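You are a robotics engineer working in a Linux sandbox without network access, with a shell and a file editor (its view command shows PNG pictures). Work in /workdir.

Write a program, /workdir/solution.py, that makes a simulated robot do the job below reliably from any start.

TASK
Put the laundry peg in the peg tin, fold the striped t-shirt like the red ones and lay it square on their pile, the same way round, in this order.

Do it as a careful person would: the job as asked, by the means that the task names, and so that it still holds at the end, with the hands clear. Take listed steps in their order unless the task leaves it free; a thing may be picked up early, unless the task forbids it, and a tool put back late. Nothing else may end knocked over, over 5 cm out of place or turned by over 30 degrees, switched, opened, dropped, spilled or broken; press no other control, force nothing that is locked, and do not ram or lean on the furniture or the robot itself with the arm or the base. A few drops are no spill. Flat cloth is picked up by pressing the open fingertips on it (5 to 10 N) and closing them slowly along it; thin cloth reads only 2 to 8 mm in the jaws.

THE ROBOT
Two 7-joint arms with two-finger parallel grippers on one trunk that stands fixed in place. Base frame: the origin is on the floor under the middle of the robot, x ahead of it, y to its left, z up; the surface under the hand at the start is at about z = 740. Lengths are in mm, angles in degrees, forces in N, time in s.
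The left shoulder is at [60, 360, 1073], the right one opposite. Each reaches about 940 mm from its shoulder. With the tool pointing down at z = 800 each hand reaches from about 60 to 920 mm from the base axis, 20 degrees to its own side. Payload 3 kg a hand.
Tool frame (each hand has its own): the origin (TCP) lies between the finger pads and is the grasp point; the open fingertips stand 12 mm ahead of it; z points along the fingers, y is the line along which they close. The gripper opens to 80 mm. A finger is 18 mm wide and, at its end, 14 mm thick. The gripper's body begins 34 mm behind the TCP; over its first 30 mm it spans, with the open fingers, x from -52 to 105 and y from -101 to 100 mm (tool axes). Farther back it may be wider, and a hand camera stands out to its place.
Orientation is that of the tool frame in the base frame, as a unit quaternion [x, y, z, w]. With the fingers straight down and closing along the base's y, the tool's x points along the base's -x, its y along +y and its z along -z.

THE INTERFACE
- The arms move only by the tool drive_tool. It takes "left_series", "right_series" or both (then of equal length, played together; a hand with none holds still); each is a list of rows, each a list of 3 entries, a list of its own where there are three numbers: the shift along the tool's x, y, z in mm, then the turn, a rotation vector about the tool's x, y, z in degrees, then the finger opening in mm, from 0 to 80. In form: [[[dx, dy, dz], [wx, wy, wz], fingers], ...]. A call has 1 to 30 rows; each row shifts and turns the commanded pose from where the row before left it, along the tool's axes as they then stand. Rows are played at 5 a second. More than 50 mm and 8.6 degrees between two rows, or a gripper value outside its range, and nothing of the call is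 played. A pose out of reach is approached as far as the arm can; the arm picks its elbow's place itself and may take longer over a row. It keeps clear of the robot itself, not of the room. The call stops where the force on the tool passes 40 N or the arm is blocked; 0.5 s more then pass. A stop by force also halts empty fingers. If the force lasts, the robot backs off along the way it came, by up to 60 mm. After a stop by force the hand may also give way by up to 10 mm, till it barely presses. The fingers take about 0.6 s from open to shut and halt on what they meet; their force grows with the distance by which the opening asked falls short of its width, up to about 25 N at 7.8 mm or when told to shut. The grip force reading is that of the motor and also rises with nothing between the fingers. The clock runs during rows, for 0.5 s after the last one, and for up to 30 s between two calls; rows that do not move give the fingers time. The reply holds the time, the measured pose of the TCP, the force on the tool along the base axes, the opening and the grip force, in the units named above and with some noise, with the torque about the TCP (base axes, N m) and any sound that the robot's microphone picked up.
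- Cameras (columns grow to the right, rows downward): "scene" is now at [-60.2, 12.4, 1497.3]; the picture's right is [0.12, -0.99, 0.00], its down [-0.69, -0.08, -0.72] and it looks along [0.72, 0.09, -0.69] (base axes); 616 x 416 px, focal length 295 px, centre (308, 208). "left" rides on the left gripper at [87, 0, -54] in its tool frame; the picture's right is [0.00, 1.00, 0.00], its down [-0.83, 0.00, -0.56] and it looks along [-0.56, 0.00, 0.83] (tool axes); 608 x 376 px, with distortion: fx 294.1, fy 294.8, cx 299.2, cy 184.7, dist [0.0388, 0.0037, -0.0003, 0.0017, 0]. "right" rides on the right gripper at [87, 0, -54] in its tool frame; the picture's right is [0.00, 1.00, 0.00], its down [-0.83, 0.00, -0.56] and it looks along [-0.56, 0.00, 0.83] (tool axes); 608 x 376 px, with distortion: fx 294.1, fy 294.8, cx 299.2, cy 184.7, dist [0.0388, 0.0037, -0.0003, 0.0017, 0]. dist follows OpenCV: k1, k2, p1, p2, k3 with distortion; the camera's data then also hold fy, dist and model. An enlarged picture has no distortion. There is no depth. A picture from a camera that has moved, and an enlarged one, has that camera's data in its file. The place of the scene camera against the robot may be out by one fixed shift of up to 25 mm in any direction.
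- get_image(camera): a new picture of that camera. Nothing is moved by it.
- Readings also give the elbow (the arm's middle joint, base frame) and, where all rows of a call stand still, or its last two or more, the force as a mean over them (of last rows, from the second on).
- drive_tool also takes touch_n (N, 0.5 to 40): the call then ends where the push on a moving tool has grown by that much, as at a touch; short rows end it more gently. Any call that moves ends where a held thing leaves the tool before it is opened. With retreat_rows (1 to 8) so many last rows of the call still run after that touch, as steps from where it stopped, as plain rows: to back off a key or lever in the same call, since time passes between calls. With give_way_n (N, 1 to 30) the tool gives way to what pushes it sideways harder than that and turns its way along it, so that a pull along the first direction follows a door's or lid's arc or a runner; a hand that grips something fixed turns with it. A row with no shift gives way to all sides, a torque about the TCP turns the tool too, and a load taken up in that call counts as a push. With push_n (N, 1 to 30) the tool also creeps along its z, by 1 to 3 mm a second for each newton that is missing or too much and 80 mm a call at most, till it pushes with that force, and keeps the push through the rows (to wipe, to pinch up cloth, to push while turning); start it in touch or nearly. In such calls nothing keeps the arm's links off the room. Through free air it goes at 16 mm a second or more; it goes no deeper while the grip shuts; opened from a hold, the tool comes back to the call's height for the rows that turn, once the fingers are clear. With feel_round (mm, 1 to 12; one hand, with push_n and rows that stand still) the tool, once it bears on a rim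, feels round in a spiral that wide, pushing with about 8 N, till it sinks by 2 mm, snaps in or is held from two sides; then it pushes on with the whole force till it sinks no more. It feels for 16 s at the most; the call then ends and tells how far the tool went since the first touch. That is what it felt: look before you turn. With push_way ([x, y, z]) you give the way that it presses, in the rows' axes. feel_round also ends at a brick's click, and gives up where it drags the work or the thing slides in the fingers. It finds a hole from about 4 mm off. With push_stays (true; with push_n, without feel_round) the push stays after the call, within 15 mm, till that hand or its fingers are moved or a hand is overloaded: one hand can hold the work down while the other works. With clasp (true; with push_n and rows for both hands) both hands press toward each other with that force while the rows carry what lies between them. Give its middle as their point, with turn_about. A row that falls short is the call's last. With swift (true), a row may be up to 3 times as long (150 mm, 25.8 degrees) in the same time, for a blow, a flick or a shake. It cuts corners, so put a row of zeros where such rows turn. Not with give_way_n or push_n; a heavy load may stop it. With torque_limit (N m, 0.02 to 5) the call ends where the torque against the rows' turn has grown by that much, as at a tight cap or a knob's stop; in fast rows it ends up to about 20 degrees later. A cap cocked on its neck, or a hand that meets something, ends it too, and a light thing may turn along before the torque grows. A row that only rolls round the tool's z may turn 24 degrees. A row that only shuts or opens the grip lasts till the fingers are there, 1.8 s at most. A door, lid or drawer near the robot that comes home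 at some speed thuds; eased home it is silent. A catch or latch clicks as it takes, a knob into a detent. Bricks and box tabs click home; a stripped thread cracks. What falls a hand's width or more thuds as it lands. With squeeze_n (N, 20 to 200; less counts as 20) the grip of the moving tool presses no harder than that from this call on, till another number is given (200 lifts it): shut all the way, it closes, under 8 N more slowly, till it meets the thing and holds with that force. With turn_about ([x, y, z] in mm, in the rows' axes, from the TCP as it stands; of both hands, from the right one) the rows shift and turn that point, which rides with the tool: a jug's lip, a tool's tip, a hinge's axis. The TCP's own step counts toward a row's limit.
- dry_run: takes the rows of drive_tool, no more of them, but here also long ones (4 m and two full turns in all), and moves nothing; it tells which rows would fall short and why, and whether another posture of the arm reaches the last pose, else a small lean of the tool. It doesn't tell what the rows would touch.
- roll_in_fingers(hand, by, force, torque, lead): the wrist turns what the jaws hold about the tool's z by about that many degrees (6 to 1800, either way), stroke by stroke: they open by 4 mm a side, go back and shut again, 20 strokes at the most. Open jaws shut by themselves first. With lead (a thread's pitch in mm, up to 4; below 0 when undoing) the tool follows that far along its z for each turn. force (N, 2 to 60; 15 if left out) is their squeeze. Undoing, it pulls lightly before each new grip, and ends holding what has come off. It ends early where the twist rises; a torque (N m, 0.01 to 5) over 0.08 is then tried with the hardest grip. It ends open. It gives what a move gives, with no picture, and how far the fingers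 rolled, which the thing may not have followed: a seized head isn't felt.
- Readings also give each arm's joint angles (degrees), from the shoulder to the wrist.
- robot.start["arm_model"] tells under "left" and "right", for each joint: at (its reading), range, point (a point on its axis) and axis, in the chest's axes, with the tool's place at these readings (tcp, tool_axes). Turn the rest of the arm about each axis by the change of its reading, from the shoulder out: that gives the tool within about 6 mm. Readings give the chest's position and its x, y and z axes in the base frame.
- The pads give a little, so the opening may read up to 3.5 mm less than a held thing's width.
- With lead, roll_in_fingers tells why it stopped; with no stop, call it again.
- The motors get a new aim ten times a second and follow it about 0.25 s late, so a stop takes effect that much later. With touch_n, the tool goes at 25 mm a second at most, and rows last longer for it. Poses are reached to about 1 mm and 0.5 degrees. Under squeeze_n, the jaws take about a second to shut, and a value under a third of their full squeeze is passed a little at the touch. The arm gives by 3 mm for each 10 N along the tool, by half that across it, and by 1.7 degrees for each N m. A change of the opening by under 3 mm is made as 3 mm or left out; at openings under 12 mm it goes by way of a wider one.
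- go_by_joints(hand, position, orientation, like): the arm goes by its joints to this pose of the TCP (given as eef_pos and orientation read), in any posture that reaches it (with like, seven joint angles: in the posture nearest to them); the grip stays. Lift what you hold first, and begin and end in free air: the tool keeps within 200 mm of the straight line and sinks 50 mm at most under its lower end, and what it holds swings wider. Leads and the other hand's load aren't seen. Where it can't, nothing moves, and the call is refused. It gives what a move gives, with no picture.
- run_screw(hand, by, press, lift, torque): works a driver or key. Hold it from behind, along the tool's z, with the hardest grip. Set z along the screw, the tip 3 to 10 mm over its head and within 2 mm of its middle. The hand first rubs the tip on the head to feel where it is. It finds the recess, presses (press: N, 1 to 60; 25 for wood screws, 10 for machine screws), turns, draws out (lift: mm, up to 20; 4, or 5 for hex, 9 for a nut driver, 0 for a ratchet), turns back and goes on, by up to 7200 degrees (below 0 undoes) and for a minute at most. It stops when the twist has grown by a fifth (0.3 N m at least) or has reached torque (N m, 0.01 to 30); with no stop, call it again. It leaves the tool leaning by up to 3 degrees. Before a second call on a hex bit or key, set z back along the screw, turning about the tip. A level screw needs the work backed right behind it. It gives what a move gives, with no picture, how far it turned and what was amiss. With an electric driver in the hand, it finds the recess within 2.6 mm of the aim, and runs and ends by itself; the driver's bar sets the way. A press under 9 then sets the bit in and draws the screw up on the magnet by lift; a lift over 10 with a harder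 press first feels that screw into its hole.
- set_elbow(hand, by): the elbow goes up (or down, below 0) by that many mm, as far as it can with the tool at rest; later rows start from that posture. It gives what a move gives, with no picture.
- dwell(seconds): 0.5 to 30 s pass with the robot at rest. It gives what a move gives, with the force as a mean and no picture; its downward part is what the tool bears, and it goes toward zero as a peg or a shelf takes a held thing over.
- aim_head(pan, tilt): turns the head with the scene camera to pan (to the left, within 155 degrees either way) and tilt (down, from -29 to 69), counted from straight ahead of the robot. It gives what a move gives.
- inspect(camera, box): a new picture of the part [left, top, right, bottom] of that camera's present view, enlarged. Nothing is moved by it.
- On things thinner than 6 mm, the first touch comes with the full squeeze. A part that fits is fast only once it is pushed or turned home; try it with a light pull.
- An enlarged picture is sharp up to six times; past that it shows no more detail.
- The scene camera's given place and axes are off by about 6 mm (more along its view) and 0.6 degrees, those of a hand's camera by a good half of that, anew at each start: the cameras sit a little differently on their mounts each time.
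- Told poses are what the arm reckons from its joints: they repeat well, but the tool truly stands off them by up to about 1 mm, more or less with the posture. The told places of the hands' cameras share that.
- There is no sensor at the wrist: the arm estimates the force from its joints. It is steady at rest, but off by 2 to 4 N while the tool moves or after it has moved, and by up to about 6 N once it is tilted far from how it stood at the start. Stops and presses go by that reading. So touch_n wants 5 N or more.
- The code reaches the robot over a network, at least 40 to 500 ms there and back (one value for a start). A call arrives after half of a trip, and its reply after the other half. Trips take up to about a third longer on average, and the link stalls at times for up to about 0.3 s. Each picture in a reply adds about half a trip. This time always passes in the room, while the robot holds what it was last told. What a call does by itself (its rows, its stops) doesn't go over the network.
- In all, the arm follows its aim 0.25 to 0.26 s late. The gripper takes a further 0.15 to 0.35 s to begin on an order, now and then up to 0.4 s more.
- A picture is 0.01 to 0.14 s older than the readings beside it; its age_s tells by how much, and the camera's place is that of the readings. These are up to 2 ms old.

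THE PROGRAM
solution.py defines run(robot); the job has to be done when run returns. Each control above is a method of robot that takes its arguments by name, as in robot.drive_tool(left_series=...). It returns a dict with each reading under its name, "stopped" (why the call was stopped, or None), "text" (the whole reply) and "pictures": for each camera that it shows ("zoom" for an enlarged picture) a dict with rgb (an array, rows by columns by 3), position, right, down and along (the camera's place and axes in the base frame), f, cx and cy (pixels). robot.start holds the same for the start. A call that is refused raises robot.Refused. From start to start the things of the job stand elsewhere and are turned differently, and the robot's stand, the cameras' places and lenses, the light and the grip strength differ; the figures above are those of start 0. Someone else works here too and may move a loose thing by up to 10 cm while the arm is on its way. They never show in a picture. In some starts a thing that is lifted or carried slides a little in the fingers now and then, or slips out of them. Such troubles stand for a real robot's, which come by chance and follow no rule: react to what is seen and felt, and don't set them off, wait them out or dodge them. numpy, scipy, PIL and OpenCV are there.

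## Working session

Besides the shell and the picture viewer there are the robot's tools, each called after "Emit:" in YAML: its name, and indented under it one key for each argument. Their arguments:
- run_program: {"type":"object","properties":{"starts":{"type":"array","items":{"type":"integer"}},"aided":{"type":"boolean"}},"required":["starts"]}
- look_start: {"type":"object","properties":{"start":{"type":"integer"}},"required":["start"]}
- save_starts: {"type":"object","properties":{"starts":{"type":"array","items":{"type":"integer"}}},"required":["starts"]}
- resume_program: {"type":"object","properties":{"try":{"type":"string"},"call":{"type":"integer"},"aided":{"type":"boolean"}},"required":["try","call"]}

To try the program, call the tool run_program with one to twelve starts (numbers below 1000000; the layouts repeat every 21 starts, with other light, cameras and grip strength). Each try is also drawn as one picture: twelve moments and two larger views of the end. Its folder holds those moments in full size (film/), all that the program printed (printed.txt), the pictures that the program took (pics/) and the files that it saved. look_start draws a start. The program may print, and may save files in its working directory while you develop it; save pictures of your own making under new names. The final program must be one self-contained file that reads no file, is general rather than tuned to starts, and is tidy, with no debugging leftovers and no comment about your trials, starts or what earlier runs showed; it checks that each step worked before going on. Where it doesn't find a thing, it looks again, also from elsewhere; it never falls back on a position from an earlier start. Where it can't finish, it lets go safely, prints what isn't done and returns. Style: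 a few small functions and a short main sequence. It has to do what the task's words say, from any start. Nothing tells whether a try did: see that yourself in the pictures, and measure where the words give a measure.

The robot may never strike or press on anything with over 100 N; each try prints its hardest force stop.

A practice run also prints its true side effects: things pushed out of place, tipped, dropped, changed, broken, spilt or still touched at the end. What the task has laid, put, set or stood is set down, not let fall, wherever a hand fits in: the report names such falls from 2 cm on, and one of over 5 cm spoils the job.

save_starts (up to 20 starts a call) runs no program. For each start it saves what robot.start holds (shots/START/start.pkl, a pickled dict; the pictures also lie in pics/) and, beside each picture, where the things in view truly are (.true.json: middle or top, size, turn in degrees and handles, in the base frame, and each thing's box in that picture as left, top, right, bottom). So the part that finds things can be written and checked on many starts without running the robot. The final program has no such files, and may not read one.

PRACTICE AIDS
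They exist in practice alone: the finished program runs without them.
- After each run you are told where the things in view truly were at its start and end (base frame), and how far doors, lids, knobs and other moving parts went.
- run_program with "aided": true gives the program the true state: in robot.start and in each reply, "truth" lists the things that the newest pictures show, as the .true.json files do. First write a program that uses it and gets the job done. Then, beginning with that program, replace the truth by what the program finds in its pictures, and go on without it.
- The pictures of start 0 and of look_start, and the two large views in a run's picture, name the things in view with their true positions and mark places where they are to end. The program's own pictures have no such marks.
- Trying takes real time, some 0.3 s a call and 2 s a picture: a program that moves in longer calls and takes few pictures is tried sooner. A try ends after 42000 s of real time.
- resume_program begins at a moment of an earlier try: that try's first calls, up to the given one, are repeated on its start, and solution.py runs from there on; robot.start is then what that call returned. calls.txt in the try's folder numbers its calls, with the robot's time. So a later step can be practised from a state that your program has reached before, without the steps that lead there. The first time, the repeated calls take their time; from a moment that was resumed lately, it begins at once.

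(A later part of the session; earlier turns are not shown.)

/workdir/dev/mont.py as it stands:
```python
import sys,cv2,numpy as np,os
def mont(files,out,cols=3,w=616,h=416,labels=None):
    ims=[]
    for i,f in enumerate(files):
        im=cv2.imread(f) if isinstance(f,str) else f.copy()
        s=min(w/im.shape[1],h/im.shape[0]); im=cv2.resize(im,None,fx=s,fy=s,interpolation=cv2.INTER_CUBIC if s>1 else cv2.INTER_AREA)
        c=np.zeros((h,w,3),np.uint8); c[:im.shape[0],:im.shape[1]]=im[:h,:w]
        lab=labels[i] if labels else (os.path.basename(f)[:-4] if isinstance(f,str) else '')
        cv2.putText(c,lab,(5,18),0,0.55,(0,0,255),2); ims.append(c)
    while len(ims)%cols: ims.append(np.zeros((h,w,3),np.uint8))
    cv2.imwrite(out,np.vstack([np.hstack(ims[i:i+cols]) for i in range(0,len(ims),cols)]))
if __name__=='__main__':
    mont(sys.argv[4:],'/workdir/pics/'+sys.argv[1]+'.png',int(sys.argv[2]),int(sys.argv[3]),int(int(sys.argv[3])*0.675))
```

View /workdir/pics/m75.png

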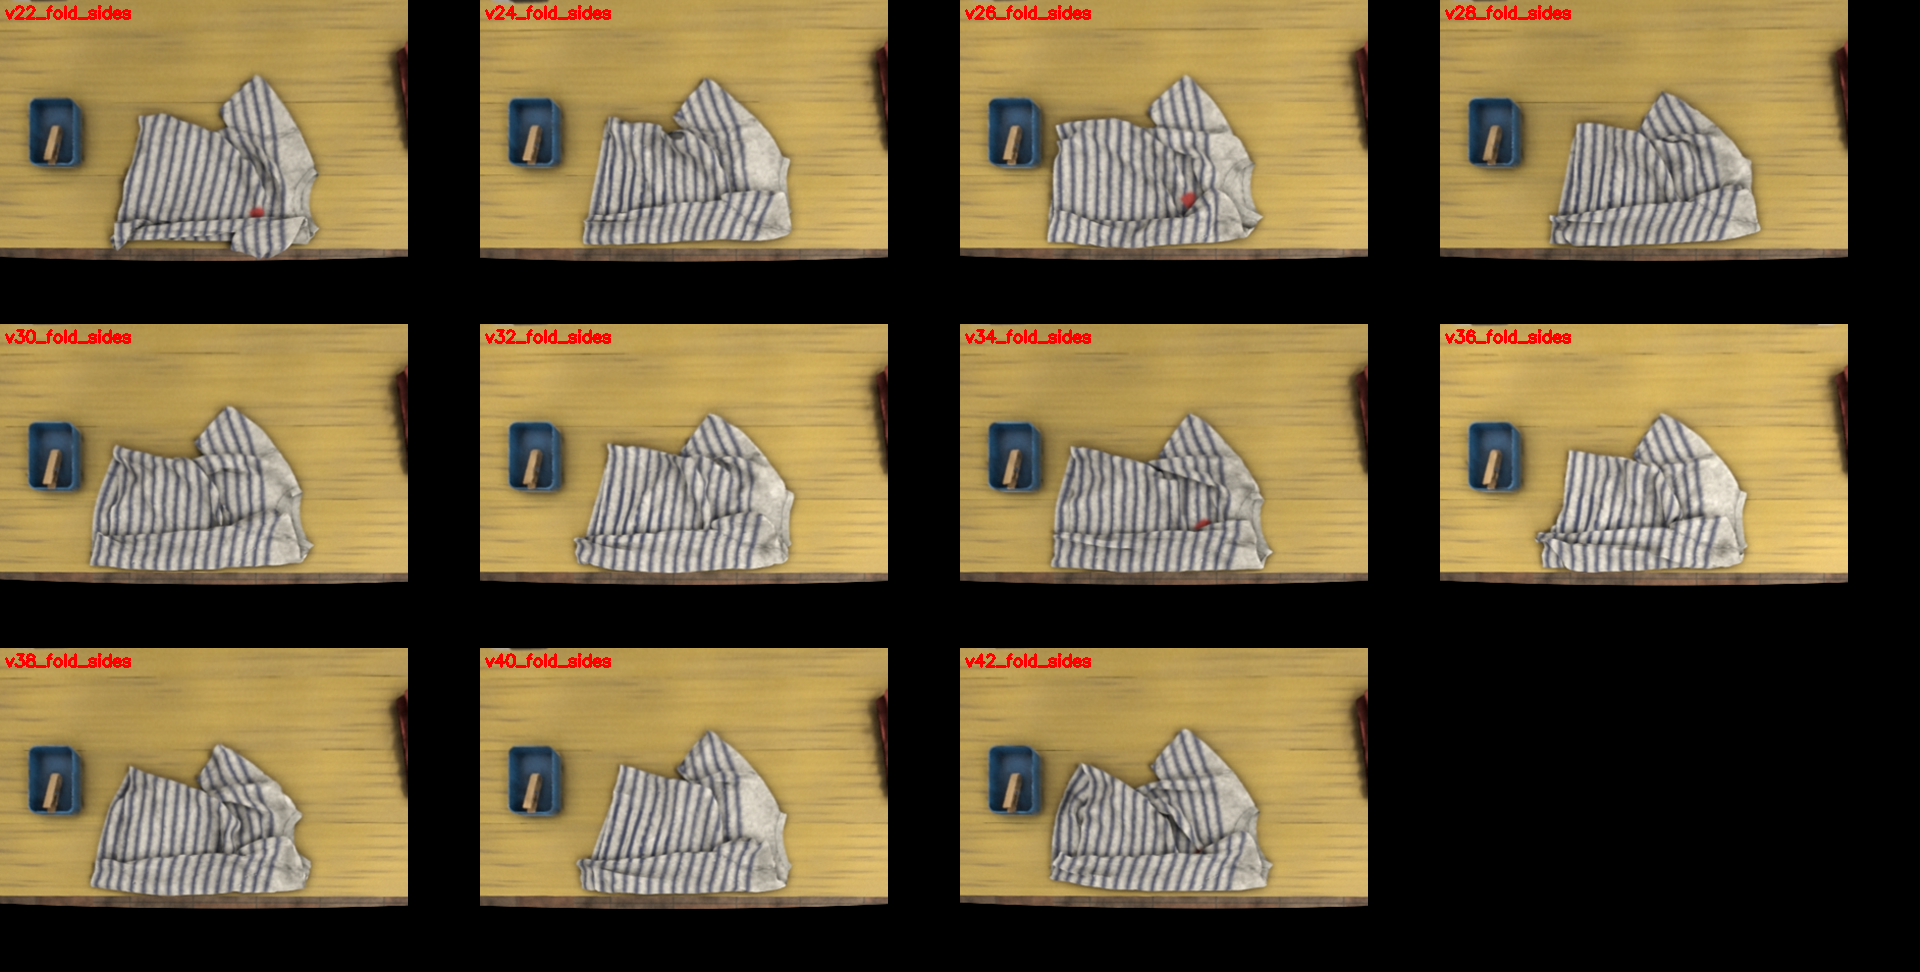

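```bash
cd /workdir; grep -n "truth\|Hang(\|lay_across\|flatness\|pinch_far" runs/028_start75/log.txt | sed -n 20,110p | cut -c1-330
```

```text
118:      truth (673.00,-148.00,1124.00) ((664.00,-188.00,1094.00),(666.00,34.00,1170.00),(656.00,-64.00,914.00),(647.00,-237.00,1083.00)) neck (691.00,-58.00,1161.00) open 0.15 top 1211.00 {c:((669.00,-344.00,1203.00),(668.00,72.00,1201.00),(668.00,72.00,1201.00),(669.00,-344.00,1203.00))}
120:  < hang_taut Hang(span 404 mis 0.67 [[86, 174], [-236, 308]] depth 306 front False)
126:      truth (657.00,-99.00,767.00) ((658.00,-6.00,743.00),(658.00,120.00,819.00),(689.00,-99.00,741.00),(562.00,-281.00,745.00)) neck (690.00,-165.00,743.00) open 0.37 top 880.00 {c:((678.00,-285.00,750.00),(656.00,131.00,870.00),(643.00,129.00,860.00),(553.00,-275.00,743.00))}
133:      truth (668.00,-159.00,1119.00) ((645.00,-82.00,1040.00),(658.00,95.00,1155.00),(694.00,-66.00,943.00),(650.00,-397.00,1157.00)) neck (688.00,-291.00,1056.00) open 0.21 top 1214.00 {c:((650.00,-397.00,1157.00),(673.00,-407.00,1194.00),(670.00,120.00,1201.00),(654.00,117.00,1195.00))}
135:  < hang_taut Hang(span 516 mis 0.28 [[160, 37], [-191, 373]] depth 250 front False)
137:  > regrip . . Hang(span 516 mis 0.28 [[160, 37], [-191, 373]] depth 250 front False) left [270.0, 222.6] [6.6, 17.8]
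141:      truth (704.00,-143.00,754.00) ((616.00,-63.00,748.00),(732.00,100.00,775.00),(548.00,-60.00,741.00),(740.00,-357.00,753.00)) neck (655.00,-285.00,742.00) open 0.55 top 819.00 {c:((604.00,-264.00,742.00),(809.00,-357.00,750.00),(771.00,107.00,810.00),(541.00,-47.00,742.00))}
148:      truth (675.00,-171.00,1068.00) ((730.00,-24.00,998.00),(677.00,25.00,1209.00),(638.00,-289.00,1131.00),(681.00,-223.00,833.00)) neck (653.00,-340.00,1055.00) open 0.18 top 1210.00 {c:((659.00,-367.00,1105.00),(739.00,6.00,954.00),(653.00,57.00,1200.00),(643.00,-361.00,1104.00))}
150:  < hang_taut Hang(span 396 mis 0.27 [[124, 24], [143, 378]] depth 376 front False)
152:  > lay_across . . Hang(span 396 mis 0.27 [[124, 24], [143, 378]] depth 376 front False) False
158:  < lay_across Lie([629.1, 73.2],-90.0)
160:    truth (638.00,-168.00,748.00) ((730.00,-26.00,754.00),(536.00,34.00,769.00),(518.00,-262.00,741.00),(853.00,-244.00,747.00)) neck (612.00,-338.00,742.00) open 0.64 top 773.00 {c:((835.00,-261.00,745.00),(777.00,-8.00,751.00),(521.00,46.00,742.00),(534.00,-337.00,744.00))}
162:  < flatness 0.39
164:  > pinch_far_side . . [..] {h:Lie([618.8, -10.8],-89.9),s:Lie([569.6, 39.9],-82.0)}
168:  < pinch_far_side {r:sleeve,l:hem}
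172:      truth (669.00,-146.00,1046.00) ((681.00,55.00,1164.00),(681.00,38.00,941.00),(635.00,-163.00,815.00),(691.00,-319.00,1171.00)) neck (674.00,-317.00,997.00) open 0.17 top 1212.00 {c:((670.00,-342.00,1197.00),(680.00,74.00,1201.00),(669.00,71.00,1190.00),(643.00,-319.00,1045.00))}
174:  < hang_taut Hang(span 389 mis 0.25 [[124, 12], [205, 365]] depth 432 front True)
176:  > lay_across . . Hang(span 389 mis 0.25 [[124, 12], [205, 365]] depth 432 front True) True
182:  < lay_across Lie([629.1, 73.2],-90.0)
184:    truth (647.00,-157.00,748.00) ((552.00,40.00,745.00),(737.00,26.00,742.00),(838.00,-181.00,741.00),(604.00,-305.00,747.00)) neck (646.00,-334.00,742.00) open 0.62 top 797.00 {c:((550.00,-333.00,753.00),(802.00,-242.00,742.00),(776.00,14.00,744.00),(529.00,62.00,745.00))}
186:  < flatness 0.34
188:  > pinch_far_side . . [..] {h:Lie([614.9, 37.3],-99.3),s:Lie([521.9, 50.5],-72.9)}
191:  < pinch_far_side {r:sleeve,l:hem}
195:      truth (668.00,-149.00,1030.00) ((654.00,34.00,950.00),(672.00,45.00,1172.00),(687.00,-292.00,1177.00),(617.00,-187.00,799.00)) neck (646.00,-312.00,1007.00) open 0.18 top 1215.00 {c:((646.00,-335.00,1049.00),(707.00,-293.00,1181.00),(670.00,52.00,911.00),(657.00,41.00,1116.00))}
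197:  < hang_taut Hang(span 314 mis 0.14 [[154, 24], [215, 328]] depth 446 front False)
199:  > lay_across . . Hang(span 314 mis 0.14 [[154, 24], [215, 328]] depth 446 front False) True
205:  < lay_across Lie([629.1, 73.2],-90.0)
207:    truth (647.00,-122.00,748.00) ((708.00,42.00,742.00),(550.00,86.00,747.00),(614.00,-242.00,754.00),(852.00,-185.00,746.00)) neck (630.00,-303.00,742.00) open 0.66 top 778.00 {c:((582.00,-325.00,748.00),(852.00,-185.00,746.00),(758.00,75.00,752.00),(533.00,93.00,747.00))}
209:  < flatness 0.55
211:  > pinch_far_side . . [..] {h:Lie([601.9, 54.6],-83.3),s:Lie([559.3, 91.0],-79.9)}
214:  < pinch_far_side {r:sleeve,l:hem}
218:      truth (666.00,-153.00,1055.00) ((682.00,43.00,1151.00),(679.00,32.00,963.00),(617.00,-158.00,837.00),(691.00,-328.00,1172.00)) neck (645.00,-323.00,1008.00) open 0.21 top 1211.00 {c:((673.00,-349.00,1190.00),(669.00,80.00,1205.00),(669.00,80.00,1205.00),(628.00,-314.00,1062.00))}
220:  < hang_taut Hang(span 400 mis 0.26 [[118, 0], [184, 378]] depth 418 front True)
222:  > lay_across . . Hang(span 400 mis 0.26 [[118, 0], [184, 378]] depth 418 front True) True
228:  < lay_across Lie([629.1, 73.2],-90.0)
230:    truth (639.00,-168.00,749.00) ((540.00,17.00,749.00),(709.00,12.00,742.00),(820.00,-178.00,741.00),(621.00,-316.00,745.00)) neck (661.00,-333.00,742.00) open 0.58 top 783.00 {c:((557.00,-356.00,754.00),(757.00,-273.00,750.00),(761.00,-6.00,747.00),(530.00,48.00,752.00))}
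232:  < flatness 0.29
234:  > pinch_far_side . . [..] {h:Lie([603.8, 10.9],-96.3),s:Lie([483.6, 35.4],-70.3)}
237:  < pinch_far_side {r:sleeve,l:hem}
241:      truth (671.00,-153.00,1050.00) ((694.00,41.00,967.00),(691.00,45.00,1161.00),(699.00,-310.00,1174.00),(633.00,-176.00,824.00)) neck (642.00,-322.00,1025.00) open 0.19 top 1219.00 {c:((712.00,-302.00,1177.00),(720.00,28.00,927.00),(668.00,64.00,1191.00),(638.00,-344.00,1065.00))}
243:  < hang_taut Hang(span 363 mis 0.18 [[99, 12], [172, 372]] depth 418 front False)
245:  > lay_across . . Hang(span 363 mis 0.18 [[99, 12], [172, 372]] depth 418 front False) True
251:  < lay_across Lie([629.1, 73.2],-90.0)
253:    truth (643.00,-141.00,748.00) ((717.00,58.00,742.00),(550.00,63.00,749.00),(623.00,-276.00,745.00),(837.00,-190.00,743.00)) neck (620.00,-322.00,742.00) open 0.65 top 779.00 {c:((544.00,-323.00,751.00),(796.00,-245.00,749.00),(767.00,36.00,751.00),(535.00,88.00,749.00))}
255:  < flatness 0.50
257:  > pinch_far_side . . [..] {h:Lie([611.2, 74.6],-103.4),s:Lie([529.7, 63.0],-76.5)}
260:  < pinch_far_side {r:sleeve,l:hem}
264:      truth (669.00,-153.00,1050.00) ((675.00,51.00,1164.00),(678.00,35.00,950.00),(630.00,-172.00,820.00),(693.00,-323.00,1187.00)) neck (656.00,-324.00,1007.00) open 0.18 top 1216.00 {c:((677.00,-342.00,1194.00),(671.00,76.00,1198.00),(669.00,77.00,1210.00),(638.00,-334.00,1058.00))}
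266:  < hang_taut Hang(span 395 mis 0.25 [[111, 6], [184, 378]] depth 418 front True)
268:  > lay_across . . Hang(span 395 mis 0.25 [[111, 6], [184, 378]] depth 418 front True) True
274:  < lay_across Lie([629.1, 73.2],-90.0)
276:    truth (640.00,-153.00,749.00) ((557.00,57.00,748.00),(727.00,22.00,743.00),(823.00,-191.00,743.00),(621.00,-287.00,751.00)) neck (631.00,-338.00,745.00) open 0.62 top 793.00 {c:((542.00,-321.00,764.00),(780.00,-262.00,743.00),(772.00,10.00,743.00),(538.00,76.00,742.00))}
278:  < flatness 0.44
280:  > pinch_far_side . . [..] {h:Lie([611.5, 25.9],-95.2),s:Lie([494.4, 30.6],-71.5)}
283:  < pinch_far_side {r:sleeve,l:hem}
287:      truth (668.00,-151.00,1050.00) ((699.00,54.00,966.00),(677.00,53.00,1166.00),(686.00,-314.00,1155.00),(617.00,-178.00,830.00)) neck (648.00,-314.00,1027.00) open 0.20 top 1225.00 {c:((674.00,-340.00,1191.00),(728.00,45.00,919.00),(669.00,71.00,1191.00),(626.00,-338.00,1069.00))}
289:  < hang_taut Hang(span 377 mis 0.21 [[105, -6], [178, 366]] depth 432 front False)
291:  > lay_across . . Hang(span 377 mis 0.21 [[105, -6], [178, 366]] depth 432 front False) True
297:  < lay_across Lie([629.1, 73.2],-90.0)
299:    truth (635.00,-145.00,749.00) ((715.00,62.00,742.00),(550.00,57.00,747.00),(575.00,-289.00,754.00),(819.00,-192.00,741.00)) neck (605.00,-324.00,742.00) open 0.64 top 778.00 {c:((530.00,-324.00,751.00),(788.00,-240.00,746.00),(763.00,46.00,755.00),(532.00,84.00,750.00))}
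301:  < flatness 0.62
303:  > pinch_far_side . . [..] {h:Lie([606.5, 68.5],-98.3),s:Lie([494.2, 34.4],-71.5)}
306:  < pinch_far_side {r:sleeve,l:hem}
310:      truth (667.00,-152.00,1055.00) ((687.00,50.00,1178.00),(662.00,24.00,966.00),(619.00,-163.00,825.00),(683.00,-320.00,1168.00)) neck (664.00,-320.00,1003.00) open 0.18 top 1214.00 {c:((671.00,-348.00,1193.00),(676.00,68.00,1200.00),(669.00,73.00,1206.00),(643.00,-331.00,1053.00))}
312:  < hang_taut Hang(span 391 mis 0.27 [[99, 6], [184, 378]] depth 432 front True)
314:  > lay_across . . Hang(span 391 mis 0.27 [[99, 6], [184, 378]] depth 432 front True) True
320:  < lay_across Lie([629.1, 73.2],-90.0)
322:    truth (634.00,-147.00,750.00) ((574.00,59.00,743.00),(691.00,14.00,742.00),(824.00,-177.00,742.00),(606.00,-281.00,756.00)) neck (627.00,-326.00,742.00) open 0.58 top 794.00 {c:((546.00,-320.00,761.00),(779.00,-249.00,745.00),(759.00,12.00,746.00),(530.00,63.00,746.00))}
324:  < flatness 0.32
326:  > pinch_far_side . . [..] {h:Lie([597.6, 24.7],-95.5),s:Lie([485.0, 34.3],-69.1)}
329:  < pinch_far_side {r:sleeve,l:hem}
333:      truth (667.00,-150.00,1053.00) ((675.00,30.00,966.00),(672.00,43.00,1148.00),(680.00,-324.00,1169.00),(606.00,-168.00,839.00)) neck (640.00,-288.00,1023.00) open 0.21 top 1212.00 {c:((669.00,-346.00,1195.00),(719.00,20.00,927.00),(667.00,80.00,1189.00),(621.00,-321.00,1062.00))}
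335:  < hang_taut Hang(span 396 mis 0.24 [[111, -6], [184, 378]] depth 432 front False)
337:  > lay_across . . Hang(span 396 mis 0.24 [[111, -6], [184, 378]] depth 432 front False) True
343:  < lay_across Lie([629.1, 73.2],-90.0)
345:    truth (635.00,-148.00,750.00) ((721.00,40.00,742.00),(546.00,43.00,744.00),(610.00,-289.00,754.00),(803.00,-172.00,741.00)) neck (616.00,-312.00,742.00) open 0.60 top 779.00 {c:((542.00,-328.00,753.00),(743.00,-268.00,741.00),(772.00,10.00,751.00),(539.00,88.00,742.00))}
347:  < flatness 0.43
349:  > pinch_far_side . . [..] {h:Lie([620.4, 64.0],-109.9),s:Lie([458.4, 16.7],-65.0)}
353:  < pinch_far_side {r:sleeve,l:hem}
357:      truth (669.00,-157.00,1049.00) ((676.00,40.00,1150.00),(672.00,14.00,966.00),(626.00,-167.00,816.00),(671.00,-305.00,1176.00)) neck (668.00,-320.00,1003.00) open 0.17 top 1216.00 {c:((674.00,-341.00,1194.00),(678.00,64.00,1195.00),(669.00,68.00,1201.00),(648.00,-336.00,1054.00))}
359:  < hang_taut Hang(span 376 mis 0.25 [[93, 6], [178, 378]] depth 432 front True)
361:  > lay_across . . Hang(span 376 mis 0.25 [[93, 6], [178, 378]] depth 432 front True) True
367:  < lay_across Lie([629.1, 73.2],-90.0)
369:    truth (640.00,-153.00,749.00) ((539.00,48.00,745.00),(714.00,6.00,742.00),(833.00,-186.00,741.00),(608.00,-271.00,747.00)) neck (633.00,-327.00,742.00) open 0.60 top 778.00 {c:((545.00,-329.00,756.00),(796.00,-246.00,742.00),(776.00,-10.00,750.00),(536.00,67.00,742.00))}
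371:  < flatness 0.29
373:  > pinch_far_side . . [..] {h:Lie([620.9, 23.3],-103.0),s:Lie([520.7, 53.7],-74.5)}
376:  < pinch_far_side {r:sleeve,l:hem}
380:      truth (669.00,-147.00,1047.00) ((740.00,41.00,987.00),(680.00,42.00,1145.00),(678.00,-317.00,1170.00),(616.00,-158.00,822.00)) neck (644.00,-304.00,1013.00) open 0.23 top 1215.00 {c:((671.00,-340.00,1195.00),(766.00,17.00,929.00),(667.00,69.00,1201.00),(639.00,-339.00,1055.00))}
382:  < hang_taut Hang(span 376 mis 0.19 [[124, 12], [205, 365]] depth 432 front False)
384:  > lay_across . . Hang(span 376 mis 0.19 [[124, 12], [205, 365]] depth 432 front False) True
390:  < lay_across Lie([629.1, 73.2],-90.0)
```

```bash
cd /workdir; python3 dev/story.py runs/028_start6* runs/028_start7[23479]* runs/028_start8* | cut -c1-200 | grep -v "pinched\|near_crease" | head -330
```

```text
===== runs/028_start63
  #32/42 pinch_corner .
  #38/53 take_far_corner left
  #46/74 v13 480 0.14 [[247,328],[-230,280]] d306 b 2.1/19 3.4/31
  #46/74 regrip keep  left 
  #55/95 v15 389 0.32 [[156,391],[154,-6]] d418 b 2.1/19 2.1/31
  #55/95 LAY False
  #60/108 v16 flatness 0.41
  #65/120 v17 310 0.09 [[147,310],[166,-6]] d376 F 5.2/31 2.3/31
  #65/120 LAY True
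  #70/133 v18 flatness 0.84
  #73/138 v18 lies_true False
  #75/144 v19 382 0.19 [[199,353],[155,-6]] d446 b 4.2/10 2.3/31
  #75/144 LAY True
  #80/157 v20 flatness 0.88
  #85/168 v21 377 0.16 [[193,353],[166,-6]] d418 F 2.6/31 2.1/31
  #85/168 LAY True
  #90/181 v22 flatness 0.83
  #93/187 v22 lies_true True
  #95/192 fold_in_half 88.82
  #96/194 v23 outline_of ([618.8,-35.2],423.35,187.80,88.82)
  #104/211 lay_on_pile False
  #105/214 v24 outline_of ([621.4,69.3],218.86,193.29,88.78)
  #107/216 v25 find_pile ([765.0,-459.8],229,189,9.66)
  #114/229 v26 find_pile ([644.5,-242.5],229,189,10.08)
  #116/232 carry_to_pile [..] False
  #116/232 v27 outline_of ([618.4,76.3],214,190,90)
  #131/271 v28 outline_of ([649.7,-241.7],236.54,209.32,4.09)
  #131/271 v28 overhang 22.14
  #140/283 v29 outline_of ([646.8,-241.8],231.62,208.27,3.49)
  #140/283 v29 overhang 22.51
  #148/293 v30 outline_of ([645.6,-242.0],229.64,209.15,4.09)
  #148/293 v30 overhang 21.79
  #158/323 v31 find_pile ([776.0,-344.3],229,189,21.43)
  #160/324 v32 outline_of ([768.9,-346.6],231.02,209.62,21.29)
  #169/336 v33 outline_of ([768.0,-346.3],231.47,208.55,20.64)
  #174/347 v34 outline_of ([767.9,-347.0],231.71,207.64,20.39)
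===== runs/028_start66
  #32/49 pinch_corner .
  #41/72 take_far_corner right
  #49/96 v13 363 0.38 [[132,355],[-86,145]] d222 b 3.9/24 2.8/24
  #49/96 regrip keep  left 
  #58/122 v15 390 0.24 [[110,347],[143,0]] d292 b 3.9/24 4.1/4
  #58/122 LAY False
  #63/135 v16 flatness 0.66
  #68/147 v17 377 0.19 [[150,391],[137,30]] d418 b 3.6/7 2.5/24
  #68/147 LAY True
  #73/161 v18 flatness 0.94
  #80/174 !!!! pinch_far_side the fingers took no cloth 
  #81/176 take_far_corner right
  #89/203 v20 543 0.30 [[150,355],[-154,6]] d222 b 4.5/6 2.5/24
  #89/203 regrip keep  right 
  #98/227 !!!! hang_taut it slipped out of the fingers 0.0/19 2.5/24
  #99/229 take_far_corner right
  #107/253 v23 547 0.32 [[211,318],[-142,0]] d250 b 3.2/24 2.5/24
  #107/253 regrip keep  right 
  #116/274 v25 399 0.21 [[148,342],[100,0]] d362 F 2.1/24 2.5/24
  #116/274 LAY False
  #121/288 v26 flatness 1
  #126/300 v27 379 0.16 [[209,328],[154,6]] d404 b 1.8/9 2.5/24
  #126/300 LAY True
  #131/315 v28 flatness 0.67
  #136/328 v29 336 0.16 [[167,339],[148,6]] d418 F 3.9/24 3.4/24
  #136/328 LAY True
  #141/344 v30 flatness 0.67
  #144/350 v30 lies_true True
  #146/356 fold_in_half 90.30
  #147/359 v31 outline_of ([618.7,-33.6],399.60,182.01,92.19)
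  #155/379 lay_on_pile False
  #156/382 v32 outline_of ([618.1,60.1],222.03,183.76,98.13)
  #158/386 v33 find_pile ([865.7,-455.8],229,189,2.15)
  #165/400 v34 find_pile ([641.3,-238.0],229,189,9.87)
  #167/403 carry_to_pile [..] False
  #167/403 v35 outline_of ([618.1,63.5],223.18,182.83,97.59)
  #182/447 v36 outline_of ([640.0,-239.6],246.98,192.48,5.19)
  #182/447 v36 overhang 17.99
  #182/447 v36 overhang 17.99
  #192/485 v37 find_pile ([864.1,-412.9],229,189,-23.39)
  #194/487 v38 outline_of ([857.1,-412.7],248.89,189.54,-23.20)
  #199/495 v39 outline_of ([856.9,-413.0],248.90,189.08,-23.20)
  #208/509 v40 outline_of ([857.7,-412.6],250.23,189.69,-22.62)
===== runs/028_start69
  #11/15 pinch_corner .
  #51/74 v16 find_pile ([759.4,-358.7],229,189,-13.74)
  #58/84 v17 find_pile ([758.3,-459.2],229,189,9.66)
  #58/84 pinch_corner .
  #64/93 take_far_corner right
  #72/113 v20 377 0.28 [[140,354],[-86,107]] d250 b 3.6/38 3.4/38
  #72/113 regrip keep  right 
  #81/134 v22 297 0.18 [[84,414],[86,118]] d320 b 3.9/13 3.4/38
  #81/134 regrip keep  right 
  #90/152 v24 386 0.29 [[148,360],[-86,133]] d208 b 3.2/38 3.4/38
  #92/155 take_far_corner left
  #100/177 v26 503 0.44 [[178,348],[-116,30]] d208 b 3.1/38 3.1/38
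  #102/178 take_far_corner right
  #110/201 v28 498 0.27 [[113,360],[-148,8]] d236 b 4.9/38 2.9/38
  #110/201 regrip keep  right 
  #119/218 v30 372 0.17 [[166,366],[106,18]] d390 b 2.0/38 2.9/37
  #119/218 LAY False
  #124/230 v31 flatness 1
  #129/240 v32 339 0.10 [[191,321],[166,6]] d404 F 3.6/14 2.1/38
  #129/240 LAY True
  #134/253 v33 flatness 1
  #137/260 v33 lies_true True
  #139/264 fold_in_half 90.18
  #140/266 v34 outline_of ([648.4,-33.9],418.58,194.30,91.45)
  #148/284 lay_on_pile False
  #149/287 v35 outline_of ([655.1,67.0],218,194,90)
  #151/290 v36 find_pile ([758.1,-459.5],229,189,9.66)
  #158/302 v37 find_pile ([649.9,-238.2],229,189,8.84)
  #160/305 carry_to_pile [..] False
  #160/305 v38 outline_of ([655.3,71.3],219.15,204.37,91.19)
  #176/346 v39 outline_of ([653.2,-257.2],221.28,192.71,6.07)
  #176/346 v39 overhang 26.36
  #186/360 v40 outline_of ([652.6,-251.8],221.09,191.97,8.26)
  #186/360 v40 overhang 16.47
  #195/371 v41 outline_of ([652.5,-248.7],220.55,195.42,10.62)
  #195/371 v41 overhang 17.40
  #205/401 v42 find_pile ([764.2,-379.8],229,189,-11)
  #207/402 v43 outline_of ([762.3,-378.2],221.39,197.05,-11.04)
  #216/414 v44 outline_of ([764.0,-376.8],219.20,200.77,-10.62)
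  #221/424 v45 outline_of ([762.2,-378.2],219.74,196.68,-11)
===== runs/028_start72
  #61/90 pinch_corner .
  #67/100 take_far_corner right
  #75/122 v21 450 0.38 [[253,316],[-153,133]] d250 F 2.3/34 1.3/34
  #75/122 regrip keep  right 
  #84/145 v23 365 0.34 [[126,405],[-159,170]] d348 b 3.9/6 1.3/34
  #84/145 regrip keep  left 
  #93/166 v25 422 0.25 [[102,402],[166,18]] d306 b 3.9/6 3.9/34
  #93/166 LAY False
  #98/178 v26 flatness 0.62
  #103/189 v27 374 0.18 [[199,365],[166,0]] d446 b 3.6/34 2.6/34
  #103/189 LAY True
  #108/204 v28 flatness 1
  #113/216 v29 382 0.18 [[227,352],[154,6]] d446 F 2.6/7 2.9/34
  #113/216 LAY False
  #118/230 v30 flatness 1
  #123/242 v31 391 0.20 [[205,365],[137,6]] d446 b 3.4/11 2.9/34
  #123/242 LAY True
  #128/256 v32 flatness 0.71
  #133/267 v33 373 0.15 [[184,378],[160,0]] d432 F 2.6/12 2.1/34
  #133/267 LAY True
  #138/280 v34 flatness 0.72
  #141/287 v34 lies_true True
  #143/292 fold_in_half 90.78
  #144/295 v35 outline_of ([628.6,-22.2],408.79,187.38,91.19)
  #152/313 lay_on_pile False
  #153/316 v36 outline_of ([630.5,82.9],221.94,187.74,96.84)
  #155/319 v37 find_pile ([757.4,-484.5],229,189,20.70)
  #162/332 v38 find_pile ([637.4,-242.1],229,189,9.66)
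  #164/334 carry_to_pile [..] False
  #164/334 v39 outline_of ([629.6,83.4],218.78,184.19,96.71)
  #180/377 v40 outline_of ([635.1,-243.7],237.65,201.28,7.13)
  #180/377 v40 overhang 12.50
  #180/377 v40 overhang 12.50
  #190/413 v41 find_pile ([761.5,-487.8],229,189,17.53)
  #192/414 v42 outline_of ([756.2,-488.6],238.66,200.49,18.43)
  #197/425 v43 outline_of ([756.9,-491.0],238.44,195.43,18.43)
  #206/439 v44 outline_of ([753.3,-486.5],235.87,206.64,17.35)
===== runs/028_start73
  #33/54 pinch_corner .
  #42/74 take_far_corner right
  #50/101 v13 339 0.36 [[24,421],[-92,133]] d236 b 2.7/33 4.6/33
  #50/101 regrip keep  right 
  #59/126 v15 397 0.54 [[221,340],[-85,171]] d236 b 3.8/5 4.6/33
  #61/129 take_far_corner left
  #69/154 v17 554 0.30 [[221,352],[-129,0]] d278 b 3.4/4 3.0/33
  #69/154 regrip keep  right 
  #78/180 v19 387 0.19 [[184,378],[154,0]] d418 b 2.3/33 3.0/33
  #78/180 LAY False
  #83/194 v20 flatness 0.95
  #88/207 v21 377 0.18 [[229,346],[154,0]] d446 F 3.0/33 3.0/33
  #88/207 LAY False
  #93/223 v22 flatness 0.79
  #98/237 v23 382 0.16 [[178,378],[148,0]] d432 b 3.0/33 2.7/33
  #98/237 LAY True
  #103/251 v24 flatness 1
  #109/265 v25 373 0.14 [[221,352],[160,0]] d432 F 2.7/13 2.7/33
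  #109/265 LAY True
  #114/280 v26 flatness 1
  #118/288 v26 lies_true True
  #120/293 fold_in_half 89.09
  #121/296 v27 outline_of ([610.6,-42.3],425.78,179.83,89.58)
  #129/315 lay_on_pile False
  #130/318 v28 outline_of ([614.4,63.3],212.39,186.87,89.20)
  #132/322 v29 find_pile ([833.9,-457.8],229,189,9.27)
  #139/336 v30 find_pile ([642.9,-241.8],229,189,9.87)
  #141/340 carry_to_pile [..] False
  #141/340 v31 outline_of ([615.7,65.3],208,182.58,90)
  #157/388 v32 outline_of ([634.9,-244.8],224,194,0)
  #157/388 v32 overhang 29.17
  #166/403 v33 outline_of ([635.5,-244.6],225.09,192.52,1.10)
  #166/403 v33 overhang 25.72
  #175/418 v34 outline_of ([637.3,-245.2],225.84,192.95,3.24)
  #175/418 v34 overhang 19.62
  #185/457 v35 find_pile ([832.6,-402.4],229,189,-4.32)
  #187/459 v36 outline_of ([827.3,-401.2],223.97,191.97,-5.49)
  #196/474 v37 outline_of ([826.0,-399.9],225.33,190.94,-6.98)
  #201/486 v38 outline_of ([825.0,-404.5],226.60,182.63,-6.84)
===== runs/028_start74
  #45/68 pinch_corner .
  #54/89 take_far_corner right
  #62/113 v16 353 0.45 [[138,391],[-85,201]] d250 b 4.6/9 3.1/34
  #64/115 take_far_corner left
  #72/136 v18 528 0.27 [[160,378],[-160,6]] d250 b 4.4/8 3.6/34
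  #72/136 regrip keep  right 
  #81/154 v20 375 0.16 [[184,378],[131,6]] d418 b 2.1/34 3.6/34
  #81/154 LAY False
  #86/167 v21 flatness 0.95
  #91/179 v22 380 0.21 [[247,346],[166,12]] d432 F 1.7/13 2.3/34
  #91/179 LAY False
  #93/184 !!!! lay_across stopped in row 15 (left hand): the held thing left the t 0.0/0 2.3/34
  #94/186 take_far_corner right
  #102/211 v24 494 0.19 [[253,310],[-117,0]] d334 b 4.2/4 2.3/34
  #102/211 regrip keep  right 
  #111/236 v26 386 0.24 [[205,365],[166,6]] d432 F 4.6/7 2.3/34
  #111/236 LAY False
  #116/250 v27 flatness 1
  #121/262 v28 371 0.16 [[205,365],[149,6]] d446 b 2.1/34 2.5/34
  #121/262 LAY True
  #126/275 v29 flatness 0.59
  #132/288 v30 345 0.15 [[178,378],[154,30]] d418 F 3.4/11 2.3/34
  #132/288 LAY True
  #137/302 v31 flatness 0.88
  #140/308 v31 lies_true True
  #142/313 fold_in_half 90.35
  #143/316 v32 outline_of ([614.2,-42.1],418.58,186,90)
  #151/334 lay_on_pile False
  #152/337 v33 outline_of ([618.9,61.8],217.47,192.59,91.33)
  #154/340 v34 find_pile ([757.6,-453.3],229,189,7.59)
  #161/355 v35 find_pile ([641.1,-240.7],229,189,10.08)
  #163/357 carry_to_pile [..] False
  #163/357 v36 outline_of ([622.3,63.4],215.29,191.82,91.47)
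  #179/401 v37 outline_of ([641.9,-241.2],235.57,199.04,6.05)
  #179/401 v37 overhang 13.68
  #179/401 v37 overhang 13.68
  #189/435 v38 find_pile ([762.1,-400.9],229,189,-22.38)
  #191/436 v39 outline_of ([756.8,-401.4],235.63,197.38,-23.96)
  #196/448 v40 outline_of ([755.8,-402.6],235.96,195.27,-23.72)
  #204/460 v41 outline_of ([755.7,-401.6],235.03,196.15,-23.53)
===== runs/028_start77
  #32/44 pinch_corner .
  #38/54 take_far_corner right
  #46/80 v13 437 0.33 [[241,310],[-165,151]] d236 b 2.8/25 1.4/26
  #46/80 regrip keep  left 
  #55/103 v15 365 0.20 [[209,352],[166,18]] d390 F 2.8/25 2.8/26
  #55/103 LAY False
  #60/117 v16 flatness 0.81
  #65/128 v17 365 0.15 [[187,341],[166,-6]] d446 b 3.4/8 2.2/26
  #65/128 LAY True
  #70/142 v18 flatness 0.82
  #75/153 v19 364 0.18 [[205,359],[166,6]] d418 F 3.9/10 2.2/26
  #75/153 LAY True
  #80/167 v20 flatness 0.76
  #83/173 v20 lies_true True
  #85/178 fold_in_half 89.78
  #86/181 v21 outline_of ([624.0,-26.5],415.68,179.46,91.51)
  #94/200 lay_on_pile False
  #95/203 v22 outline_of ([622.5,74.4],213.29,183.55,92.86)
  #97/205 v23 find_pile ([764.4,-452.4],229,189,8.47)
  #104/218 v24 find_pile ([640.4,-241.5],229,189,10.62)
  #106/220 carry_to_pile [..] False
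  #106/220 v25 outline_of ([624.7,73.3],209.69,179.01,92.60)
  #121/263 v26 outline_of ([640.5,-246.1],232.58,196.69,3.49)
  #121/263 v26 overhang 22.04
  #130/276 v27 outline_of ([638.3,-245.7],228.40,196.05,3.88)
  #130/276 v27 overhang 19.97
  #140/290 v28 outline_of ([637.6,-245.3],226.55,195.49,4.76)
  #140/290 v28 overhang 17.52
  #150/323 v29 find_pile ([767.6,-382.0],229,189,-3.52)
  #152/324 v30 outline_of ([761.6,-382.6],226.49,195.36,-2.96)
  #162/339 v31 outline_of ([759.6,-380.2],227.57,194.83,-5.60)
  #167/350 v32 outline_of ([759.8,-383.2],227.16,188.67,-4.09)
===== runs/028_start79
  #32/46 pinch_corner .
  #38/60 take_far_corner right
  #46/84 v13 370 0.30 [[205,273],[-147,164]] d236 b 6.1/17 1.9/45
  #46/84 regrip keep  left 
  #57/105 !!!! regrip the fingers took no cloth 
  #58/107 take_far_corner left
  #66/133 v16 470 0.24 [[211,251],[-255,299]] d278 b 4.9/45 3.8/7
  #66/133 regrip keep  right 
  #75/157 v18 379 0.23 [[130,12],[162,391]] d362 F 3.0/45 3.8/7
  #75/157 LAY False
  #80/170 v19 flatness 0.92
  #85/182 v20 380 0.20 [[130,0],[184,378]] d432 b 2.3/45 2.3/14
  #85/182 LAY True
  #90/195 v21 flatness 0.74
  #95/208 v22 380 0.19 [[142,6],[162,391]] d446 F 1.9/45 1.9/45
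  #95/208 LAY True
  #100/221 v23 flatness 0.88
  #103/228 v23 lies_true True
  #105/233 fold_in_half -89.10
  #106/236 v24 outline_of ([622.0,-81.0],423.27,190.10,-89.08)
  #117/259 lay_on_pile True
  #118/263 v25 outline_of ([613.1,45.3],213.39,195.30,86.63)
  #120/266 v26 find_pile ([780.9,-457.1],229,189,9.46)
  #127/278 v27 find_pile ([641.3,-241.0],229,189,9.87)
  #129/282 carry_to_pile [..] True
  #129/282 v28 outline_of ([603.7,50.0],213.64,197.22,84.29)
  #143/318 v29 outline_of ([656.5,-240.5],213.09,219.67,9.46)
  #143/318 v29 overhang 23.82
  #153/334 v30 outline_of ([653.7,-240.6],216.11,221.89,9.78)
  #153/334 v30 overhang 18.91
  #162/347 v31 outline_of ([652.4,-241.1],219.89,221.64,10.62)
  #162/347 v31 overhang 19.70
  #172/380 v32 find_pile ([799.5,-369.1],229,189,20.28)
  #174/381 v33 outline_of ([798.8,-365.0],218.97,219.26,15.95)
  #183/395 v34 outline_of ([797.3,-362.4],213.43,224.59,14.04)
  #188/405 v35 outline_of ([798.0,-367.2],220.83,215.67,18.43)
===== runs/028_start82
  #32/52 pinch_corner .
  #38/65 take_far_corner left
  #46/91 v13 535 0.26 [[253,346],[-142,32]] d264 b 2.9/30 3.4/8
  #46/91 regrip keep  right 
  #55/119 v15 339 0.22 [[175,359],[117,18]] d418 F 4.5/6 3.2/7
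  #55/119 LAY False
  #60/136 v16 flatness 0.50
  #65/148 v17 286 0.13 [[215,328],[166,56]] d446 b 2.2/30 3.4/30
  #65/148 LAY True
  #70/163 v18 flatness 0.53
  #75/175 v19 291 0.14 [[178,378],[166,80]] d418 F 2.5/30 3.1/30
  #75/175 LAY False
  #80/191 v20 flatness 0.74
  #85/204 v21 382 0.16 [[229,346],[166,-6]] d418 b 2.0/30 2.5/30
  #85/204 LAY False
  #90/220 v22 flatness 0.78
  #95/232 v23 350 0.10 [[221,328],[154,-6]] d446 F 3.1/30 3.2/29
  #95/232 LAY True
```

```bash
cd /workdir; for n in 63 77 73; do echo == $n; grep -n "truth\|< hang_taut\|flatness\|> pinch_far" runs/028_start$n/log.txt | grep -A3 -B1 "hang_taut" | tail -15 | cut -c1-210; done; sed -n 184,196p runs/028_start75/log.txt | cut -c1-300
```

```text
== 63
132:      truth (664.00,77.00,1062.00) ((664.00,-125.00,900.00),(669.00,-161.00,1208.00),(690.00,126.00,1155.00),(660.00,182.00,837.00)) neck (726.00,206.00,1069.00) open 0.13 top 1224.00 {c:((668.00,-165.00,11
134:  < hang_taut Hang(span 310 mis 0.09 [[147, 310], [166, -6]] depth 376 front True)
144:    truth (629.00,-5.00,750.00) ((758.00,-190.00,742.00),(601.00,-232.00,752.00),(607.00,25.00,748.00),(795.00,103.00,748.00)) neck (603.00,91.00,747.00) open 0.59 top 791.00 {c:((769.00,-187.00,745.00),(80
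146:  < flatness 0.84
148:  > pinch_far_side . . [..] {h:Lie([612.6, -225.9],100.7),s:Lie([532.1, -199.9],83.8)}
156:      truth (667.00,18.00,1029.00) ((673.00,-199.00,1192.00),(679.00,-187.00,901.00),(628.00,67.00,786.00),(682.00,177.00,1186.00)) neck (668.00,172.00,991.00) open 0.15 top 1210.00 {c:((695.00,-188.00,902.
158:  < hang_taut Hang(span 382 mis 0.19 [[199, 353], [155, -6]] depth 446 front False)
168:    truth (659.00,-22.00,747.00) ((573.00,-246.00,745.00),(778.00,-227.00,742.00),(871.00,47.00,748.00),(627.00,93.00,751.00)) neck (647.00,163.00,742.00) open 0.74 top 773.00 {c:((532.00,-250.00,747.00),(7
170:  < flatness 0.88
172:  > pinch_far_side . . [..] {h:Lie([632.0, -231.0],87.4),s:Lie([586.5, -231.9],79.5)}
179:      truth (666.00,35.00,1040.00) ((697.00,-180.00,909.00),(674.00,-184.00,1188.00),(689.00,166.00,1191.00),(661.00,64.00,814.00)) neck (643.00,217.00,1007.00) open 0.16 top 1214.00 {c:((671.00,-197.00,119
181:  < hang_taut Hang(span 377 mis 0.16 [[193, 353], [166, -6]] depth 418 front True)
191:    truth (643.00,-12.00,747.00) ((771.00,-225.00,745.00),(565.00,-235.00,744.00),(634.00,90.00,751.00),(833.00,56.00,750.00)) neck (625.00,180.00,746.00) open 0.71 top 776.00 {c:((526.00,-243.00,751.00),(7
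193:  < flatness 0.83
195:  > pinch_far_side . . [..] {h:Lie([616.0, -228.1],87.1),s:Lie([522.5, -182.7],72.8)}
== 77
109:      truth (674.00,-6.00,1054.00) ((647.00,-228.00,925.00),(665.00,-199.00,1198.00),(667.00,176.00,1200.00),(694.00,48.00,823.00)) neck (740.00,107.00,1069.00) open 0.13 top 1211.00 {c:((662.00,-226.00,101
111:  < hang_taut Hang(span 365 mis 0.20 [[209, 352], [166, 18]] depth 390 front True)
121:    truth (636.00,-46.00,751.00) ((741.00,-242.00,742.00),(583.00,-242.00,751.00),(604.00,64.00,763.00),(806.00,66.00,759.00)) neck (578.00,-14.00,745.00) open 0.53 top 796.00 {c:((745.00,-243.00,752.00),(8
123:  < flatness 0.81
125:  > pinch_far_side . . [..] {h:Lie([586.9, -245.0],88.1),s:Lie([590.1, -262.2],92.3)}
132:      truth (661.00,17.00,1032.00) ((668.00,-205.00,1199.00),(674.00,-199.00,895.00),(650.00,77.00,792.00),(682.00,159.00,1197.00)) neck (589.00,146.00,1022.00) open 0.15 top 1214.00 {c:((667.00,-207.00,119
134:  < hang_taut Hang(span 365 mis 0.15 [[187, 341], [166, -6]] depth 446 front False)
144:    truth (652.00,-17.00,749.00) ((580.00,-240.00,746.00),(783.00,-219.00,742.00),(843.00,90.00,748.00),(643.00,93.00,756.00)) neck (625.00,88.00,742.00) open 0.63 top 786.00 {c:((791.00,-223.00,745.00),(85
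146:  < flatness 0.82
148:  > pinch_far_side . . [..] {h:Lie([631.0, -231.7],92.7),s:Lie([645.0, -255.8],95.8)}
155:      truth (665.00,8.00,1034.00) ((664.00,-197.00,894.00),(667.00,-208.00,1199.00),(684.00,166.00,1178.00),(655.00,19.00,812.00)) neck (669.00,176.00,995.00) open 0.14 top 1210.00 {c:((657.00,-206.00,1166.
157:  < hang_taut Hang(span 364 mis 0.18 [[205, 359], [166, 6]] depth 418 front True)
167:    truth (655.00,-21.00,747.00) ((780.00,-241.00,742.00),(589.00,-237.00,748.00),(634.00,100.00,751.00),(843.00,29.00,748.00)) neck (642.00,166.00,742.00) open 0.70 top 770.00 {c:((533.00,-243.00,748.00),(
169:  < flatness 0.76
171:  > pinch_far_side . . [..] {h:Lie([630.9, -238.9],88.1),s:Lie([547.2, -213.7],75.1)}
== 73
166:      truth (664.00,-30.00,1043.00) ((647.00,-260.00,914.00),(667.00,-241.00,1208.00),(680.00,146.00,1177.00),(636.00,12.00,805.00)) neck (676.00,140.00,1003.00) open 0.11 top 1215.00 {c:((639.00,-263.00,91
168:  < hang_taut Hang(span 377 mis 0.18 [[229, 346], [154, 0]] depth 446 front True)
178:    truth (632.00,-26.00,746.00) ((748.00,-232.00,747.00),(603.00,-252.00,753.00),(675.00,99.00,746.00),(810.00,62.00,744.00)) neck (577.00,167.00,742.00) open 0.64 top 770.00 {c:((529.00,-249.00,749.00),(7
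180:  < flatness 0.79
182:  > pinch_far_side . . [..] {h:Lie([591.3, -238.2],89.6),s:Lie([556.7, -261.6],87.8)}
189:      truth (665.00,-17.00,1044.00) ((665.00,-244.00,1210.00),(666.00,-231.00,912.00),(663.00,37.00,803.00),(683.00,142.00,1180.00)) neck (648.00,157.00,1015.00) open 0.12 top 1221.00 {c:((659.00,-241.00,11
191:  < hang_taut Hang(span 382 mis 0.16 [[178, 378], [148, 0]] depth 432 front False)
201:    truth (645.00,-20.00,746.00) ((581.00,-254.00,747.00),(769.00,-227.00,742.00),(854.00,77.00,741.00),(626.00,87.00,745.00)) neck (616.00,172.00,742.00) open 0.73 top 773.00 {c:((779.00,-224.00,742.00),(8
203:  < flatness 1.00
205:  > pinch_far_side . . [..] {h:Lie([611.4, -232.4],91.1),s:Lie([561.1, -206.3],80.1)}
213:      truth (664.00,-28.00,1042.00) ((665.00,-263.00,915.00),(665.00,-235.00,1207.00),(684.00,143.00,1169.00),(645.00,16.00,809.00)) neck (661.00,156.00,1009.00) open 0.12 top 1214.00 {c:((663.00,-265.00,92
215:  < hang_taut Hang(span 373 mis 0.14 [[221, 352], [160, 0]] depth 432 front True)
225:    truth (648.00,-34.00,746.00) ((765.00,-261.00,742.00),(584.00,-246.00,756.00),(627.00,112.00,747.00),(857.00,52.00,744.00)) neck (630.00,160.00,742.00) open 0.74 top 774.00 {c:((777.00,-261.00,742.00),(
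227:  < flatness 1.00
229:  > pinch_far_side . . [..] {h:Lie([611.4, -260.9],88.4),s:Lie([597.9, -267.6],86.9)}
    truth (647.00,-157.00,748.00) ((552.00,40.00,745.00),(737.00,26.00,742.00),(838.00,-181.00,741.00),(604.00,-305.00,747.00)) neck (646.00,-334.00,742.00) open 0.62 top 797.00 {c:((550.00,-333.00,753.00),(802.00,-242.00,742.00),(776.00,14.00,744.00),(529.00,62.00,745.00))}
    view v24_fold_sides
  < flatness 0.34
  < near_crease (Lie([617.8, 51.9],-88.3),2.72)
  > pinch_far_side . . [..] {h:Lie([614.9, 37.3],-99.3),s:Lie([521.9, 50.5],-72.9)}
    #99 t200.5 r4369 swift L[767,-5,761] F[1,1,0] w40.0 g0 q[15,72,19,53,-12,53,-72] R[812,-224,763] F[-2,-2,0] w40.0 g0 q[-1,66,18,63,-20,54,-88] 
    #100 t203.0 r4459 push_n L[747,-4,756] F[-1,-1,7] w2.8 g39 q[14,68,20,63,-12,48,-70] R[794,-230,755] F[-3,0,8] w3.0 g18 q[-2,62,18,71,-20,50,-87] 
  < pinch_far_side {r:sleeve,l:hem}
  > hang_taut . .
    #101 t205.9 r4548 L[670,-3,1212] F[0,0,-1] w2.8 g39 q[17,29,22,61,-11,86,-54] R[669,-274,1210] F[-1,-3,0] w3.0 g18 q[-12,11,23,85,-4,85,-79] 
    #102 t207.7 r4590 touch_n L[669,18,1212] F[1,0,0] w2.8 g39 q[14,27,22,64,-10,86,-56] R[670,-296,1211] F[-2,0,1] w3.0 g18 q[-13,11,22,85,-4,85,-81] stopped in row 3 (right hand): the force on the tool changed by as much as was asked; the commanded pose now lies on the row's line, as far along as 
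      truth (668.00,-149.00,1030.00) ((654.00,34.00,950.00),(672.00,45.00,1172.00),(687.00,-292.00,1177.00),(617.00,-187.00,799.00)) neck (646.00,-312.00,1007.00) open 0.18 top 1215.00 {c:((646.00,-335.00,1049.00),(707.00,-293.00,1181.00),(670.00,52.00,911.00),(657.00,41.00,1116.00))}
      view v25_hang_taut
```

```bash
cd /workdir; cd runs/028_start75; python3 - <<'E'
import cv2,numpy as np,sys
sys.path.insert(0,'/workdir/dev')
from mont import mont
fs=['v25_hang_taut.png','v27_hang_taut.png','v29_hang_taut.png','v31_hang_taut.png','v33_hang_taut.png','v35_hang_taut.png','../028_start63/v19_hang_taut.png','../028_start63/v21_hang_taut.png']
mont(fs,'/workdir/pics/m.png',4,480,380)
E
```

```text
(no output)
```

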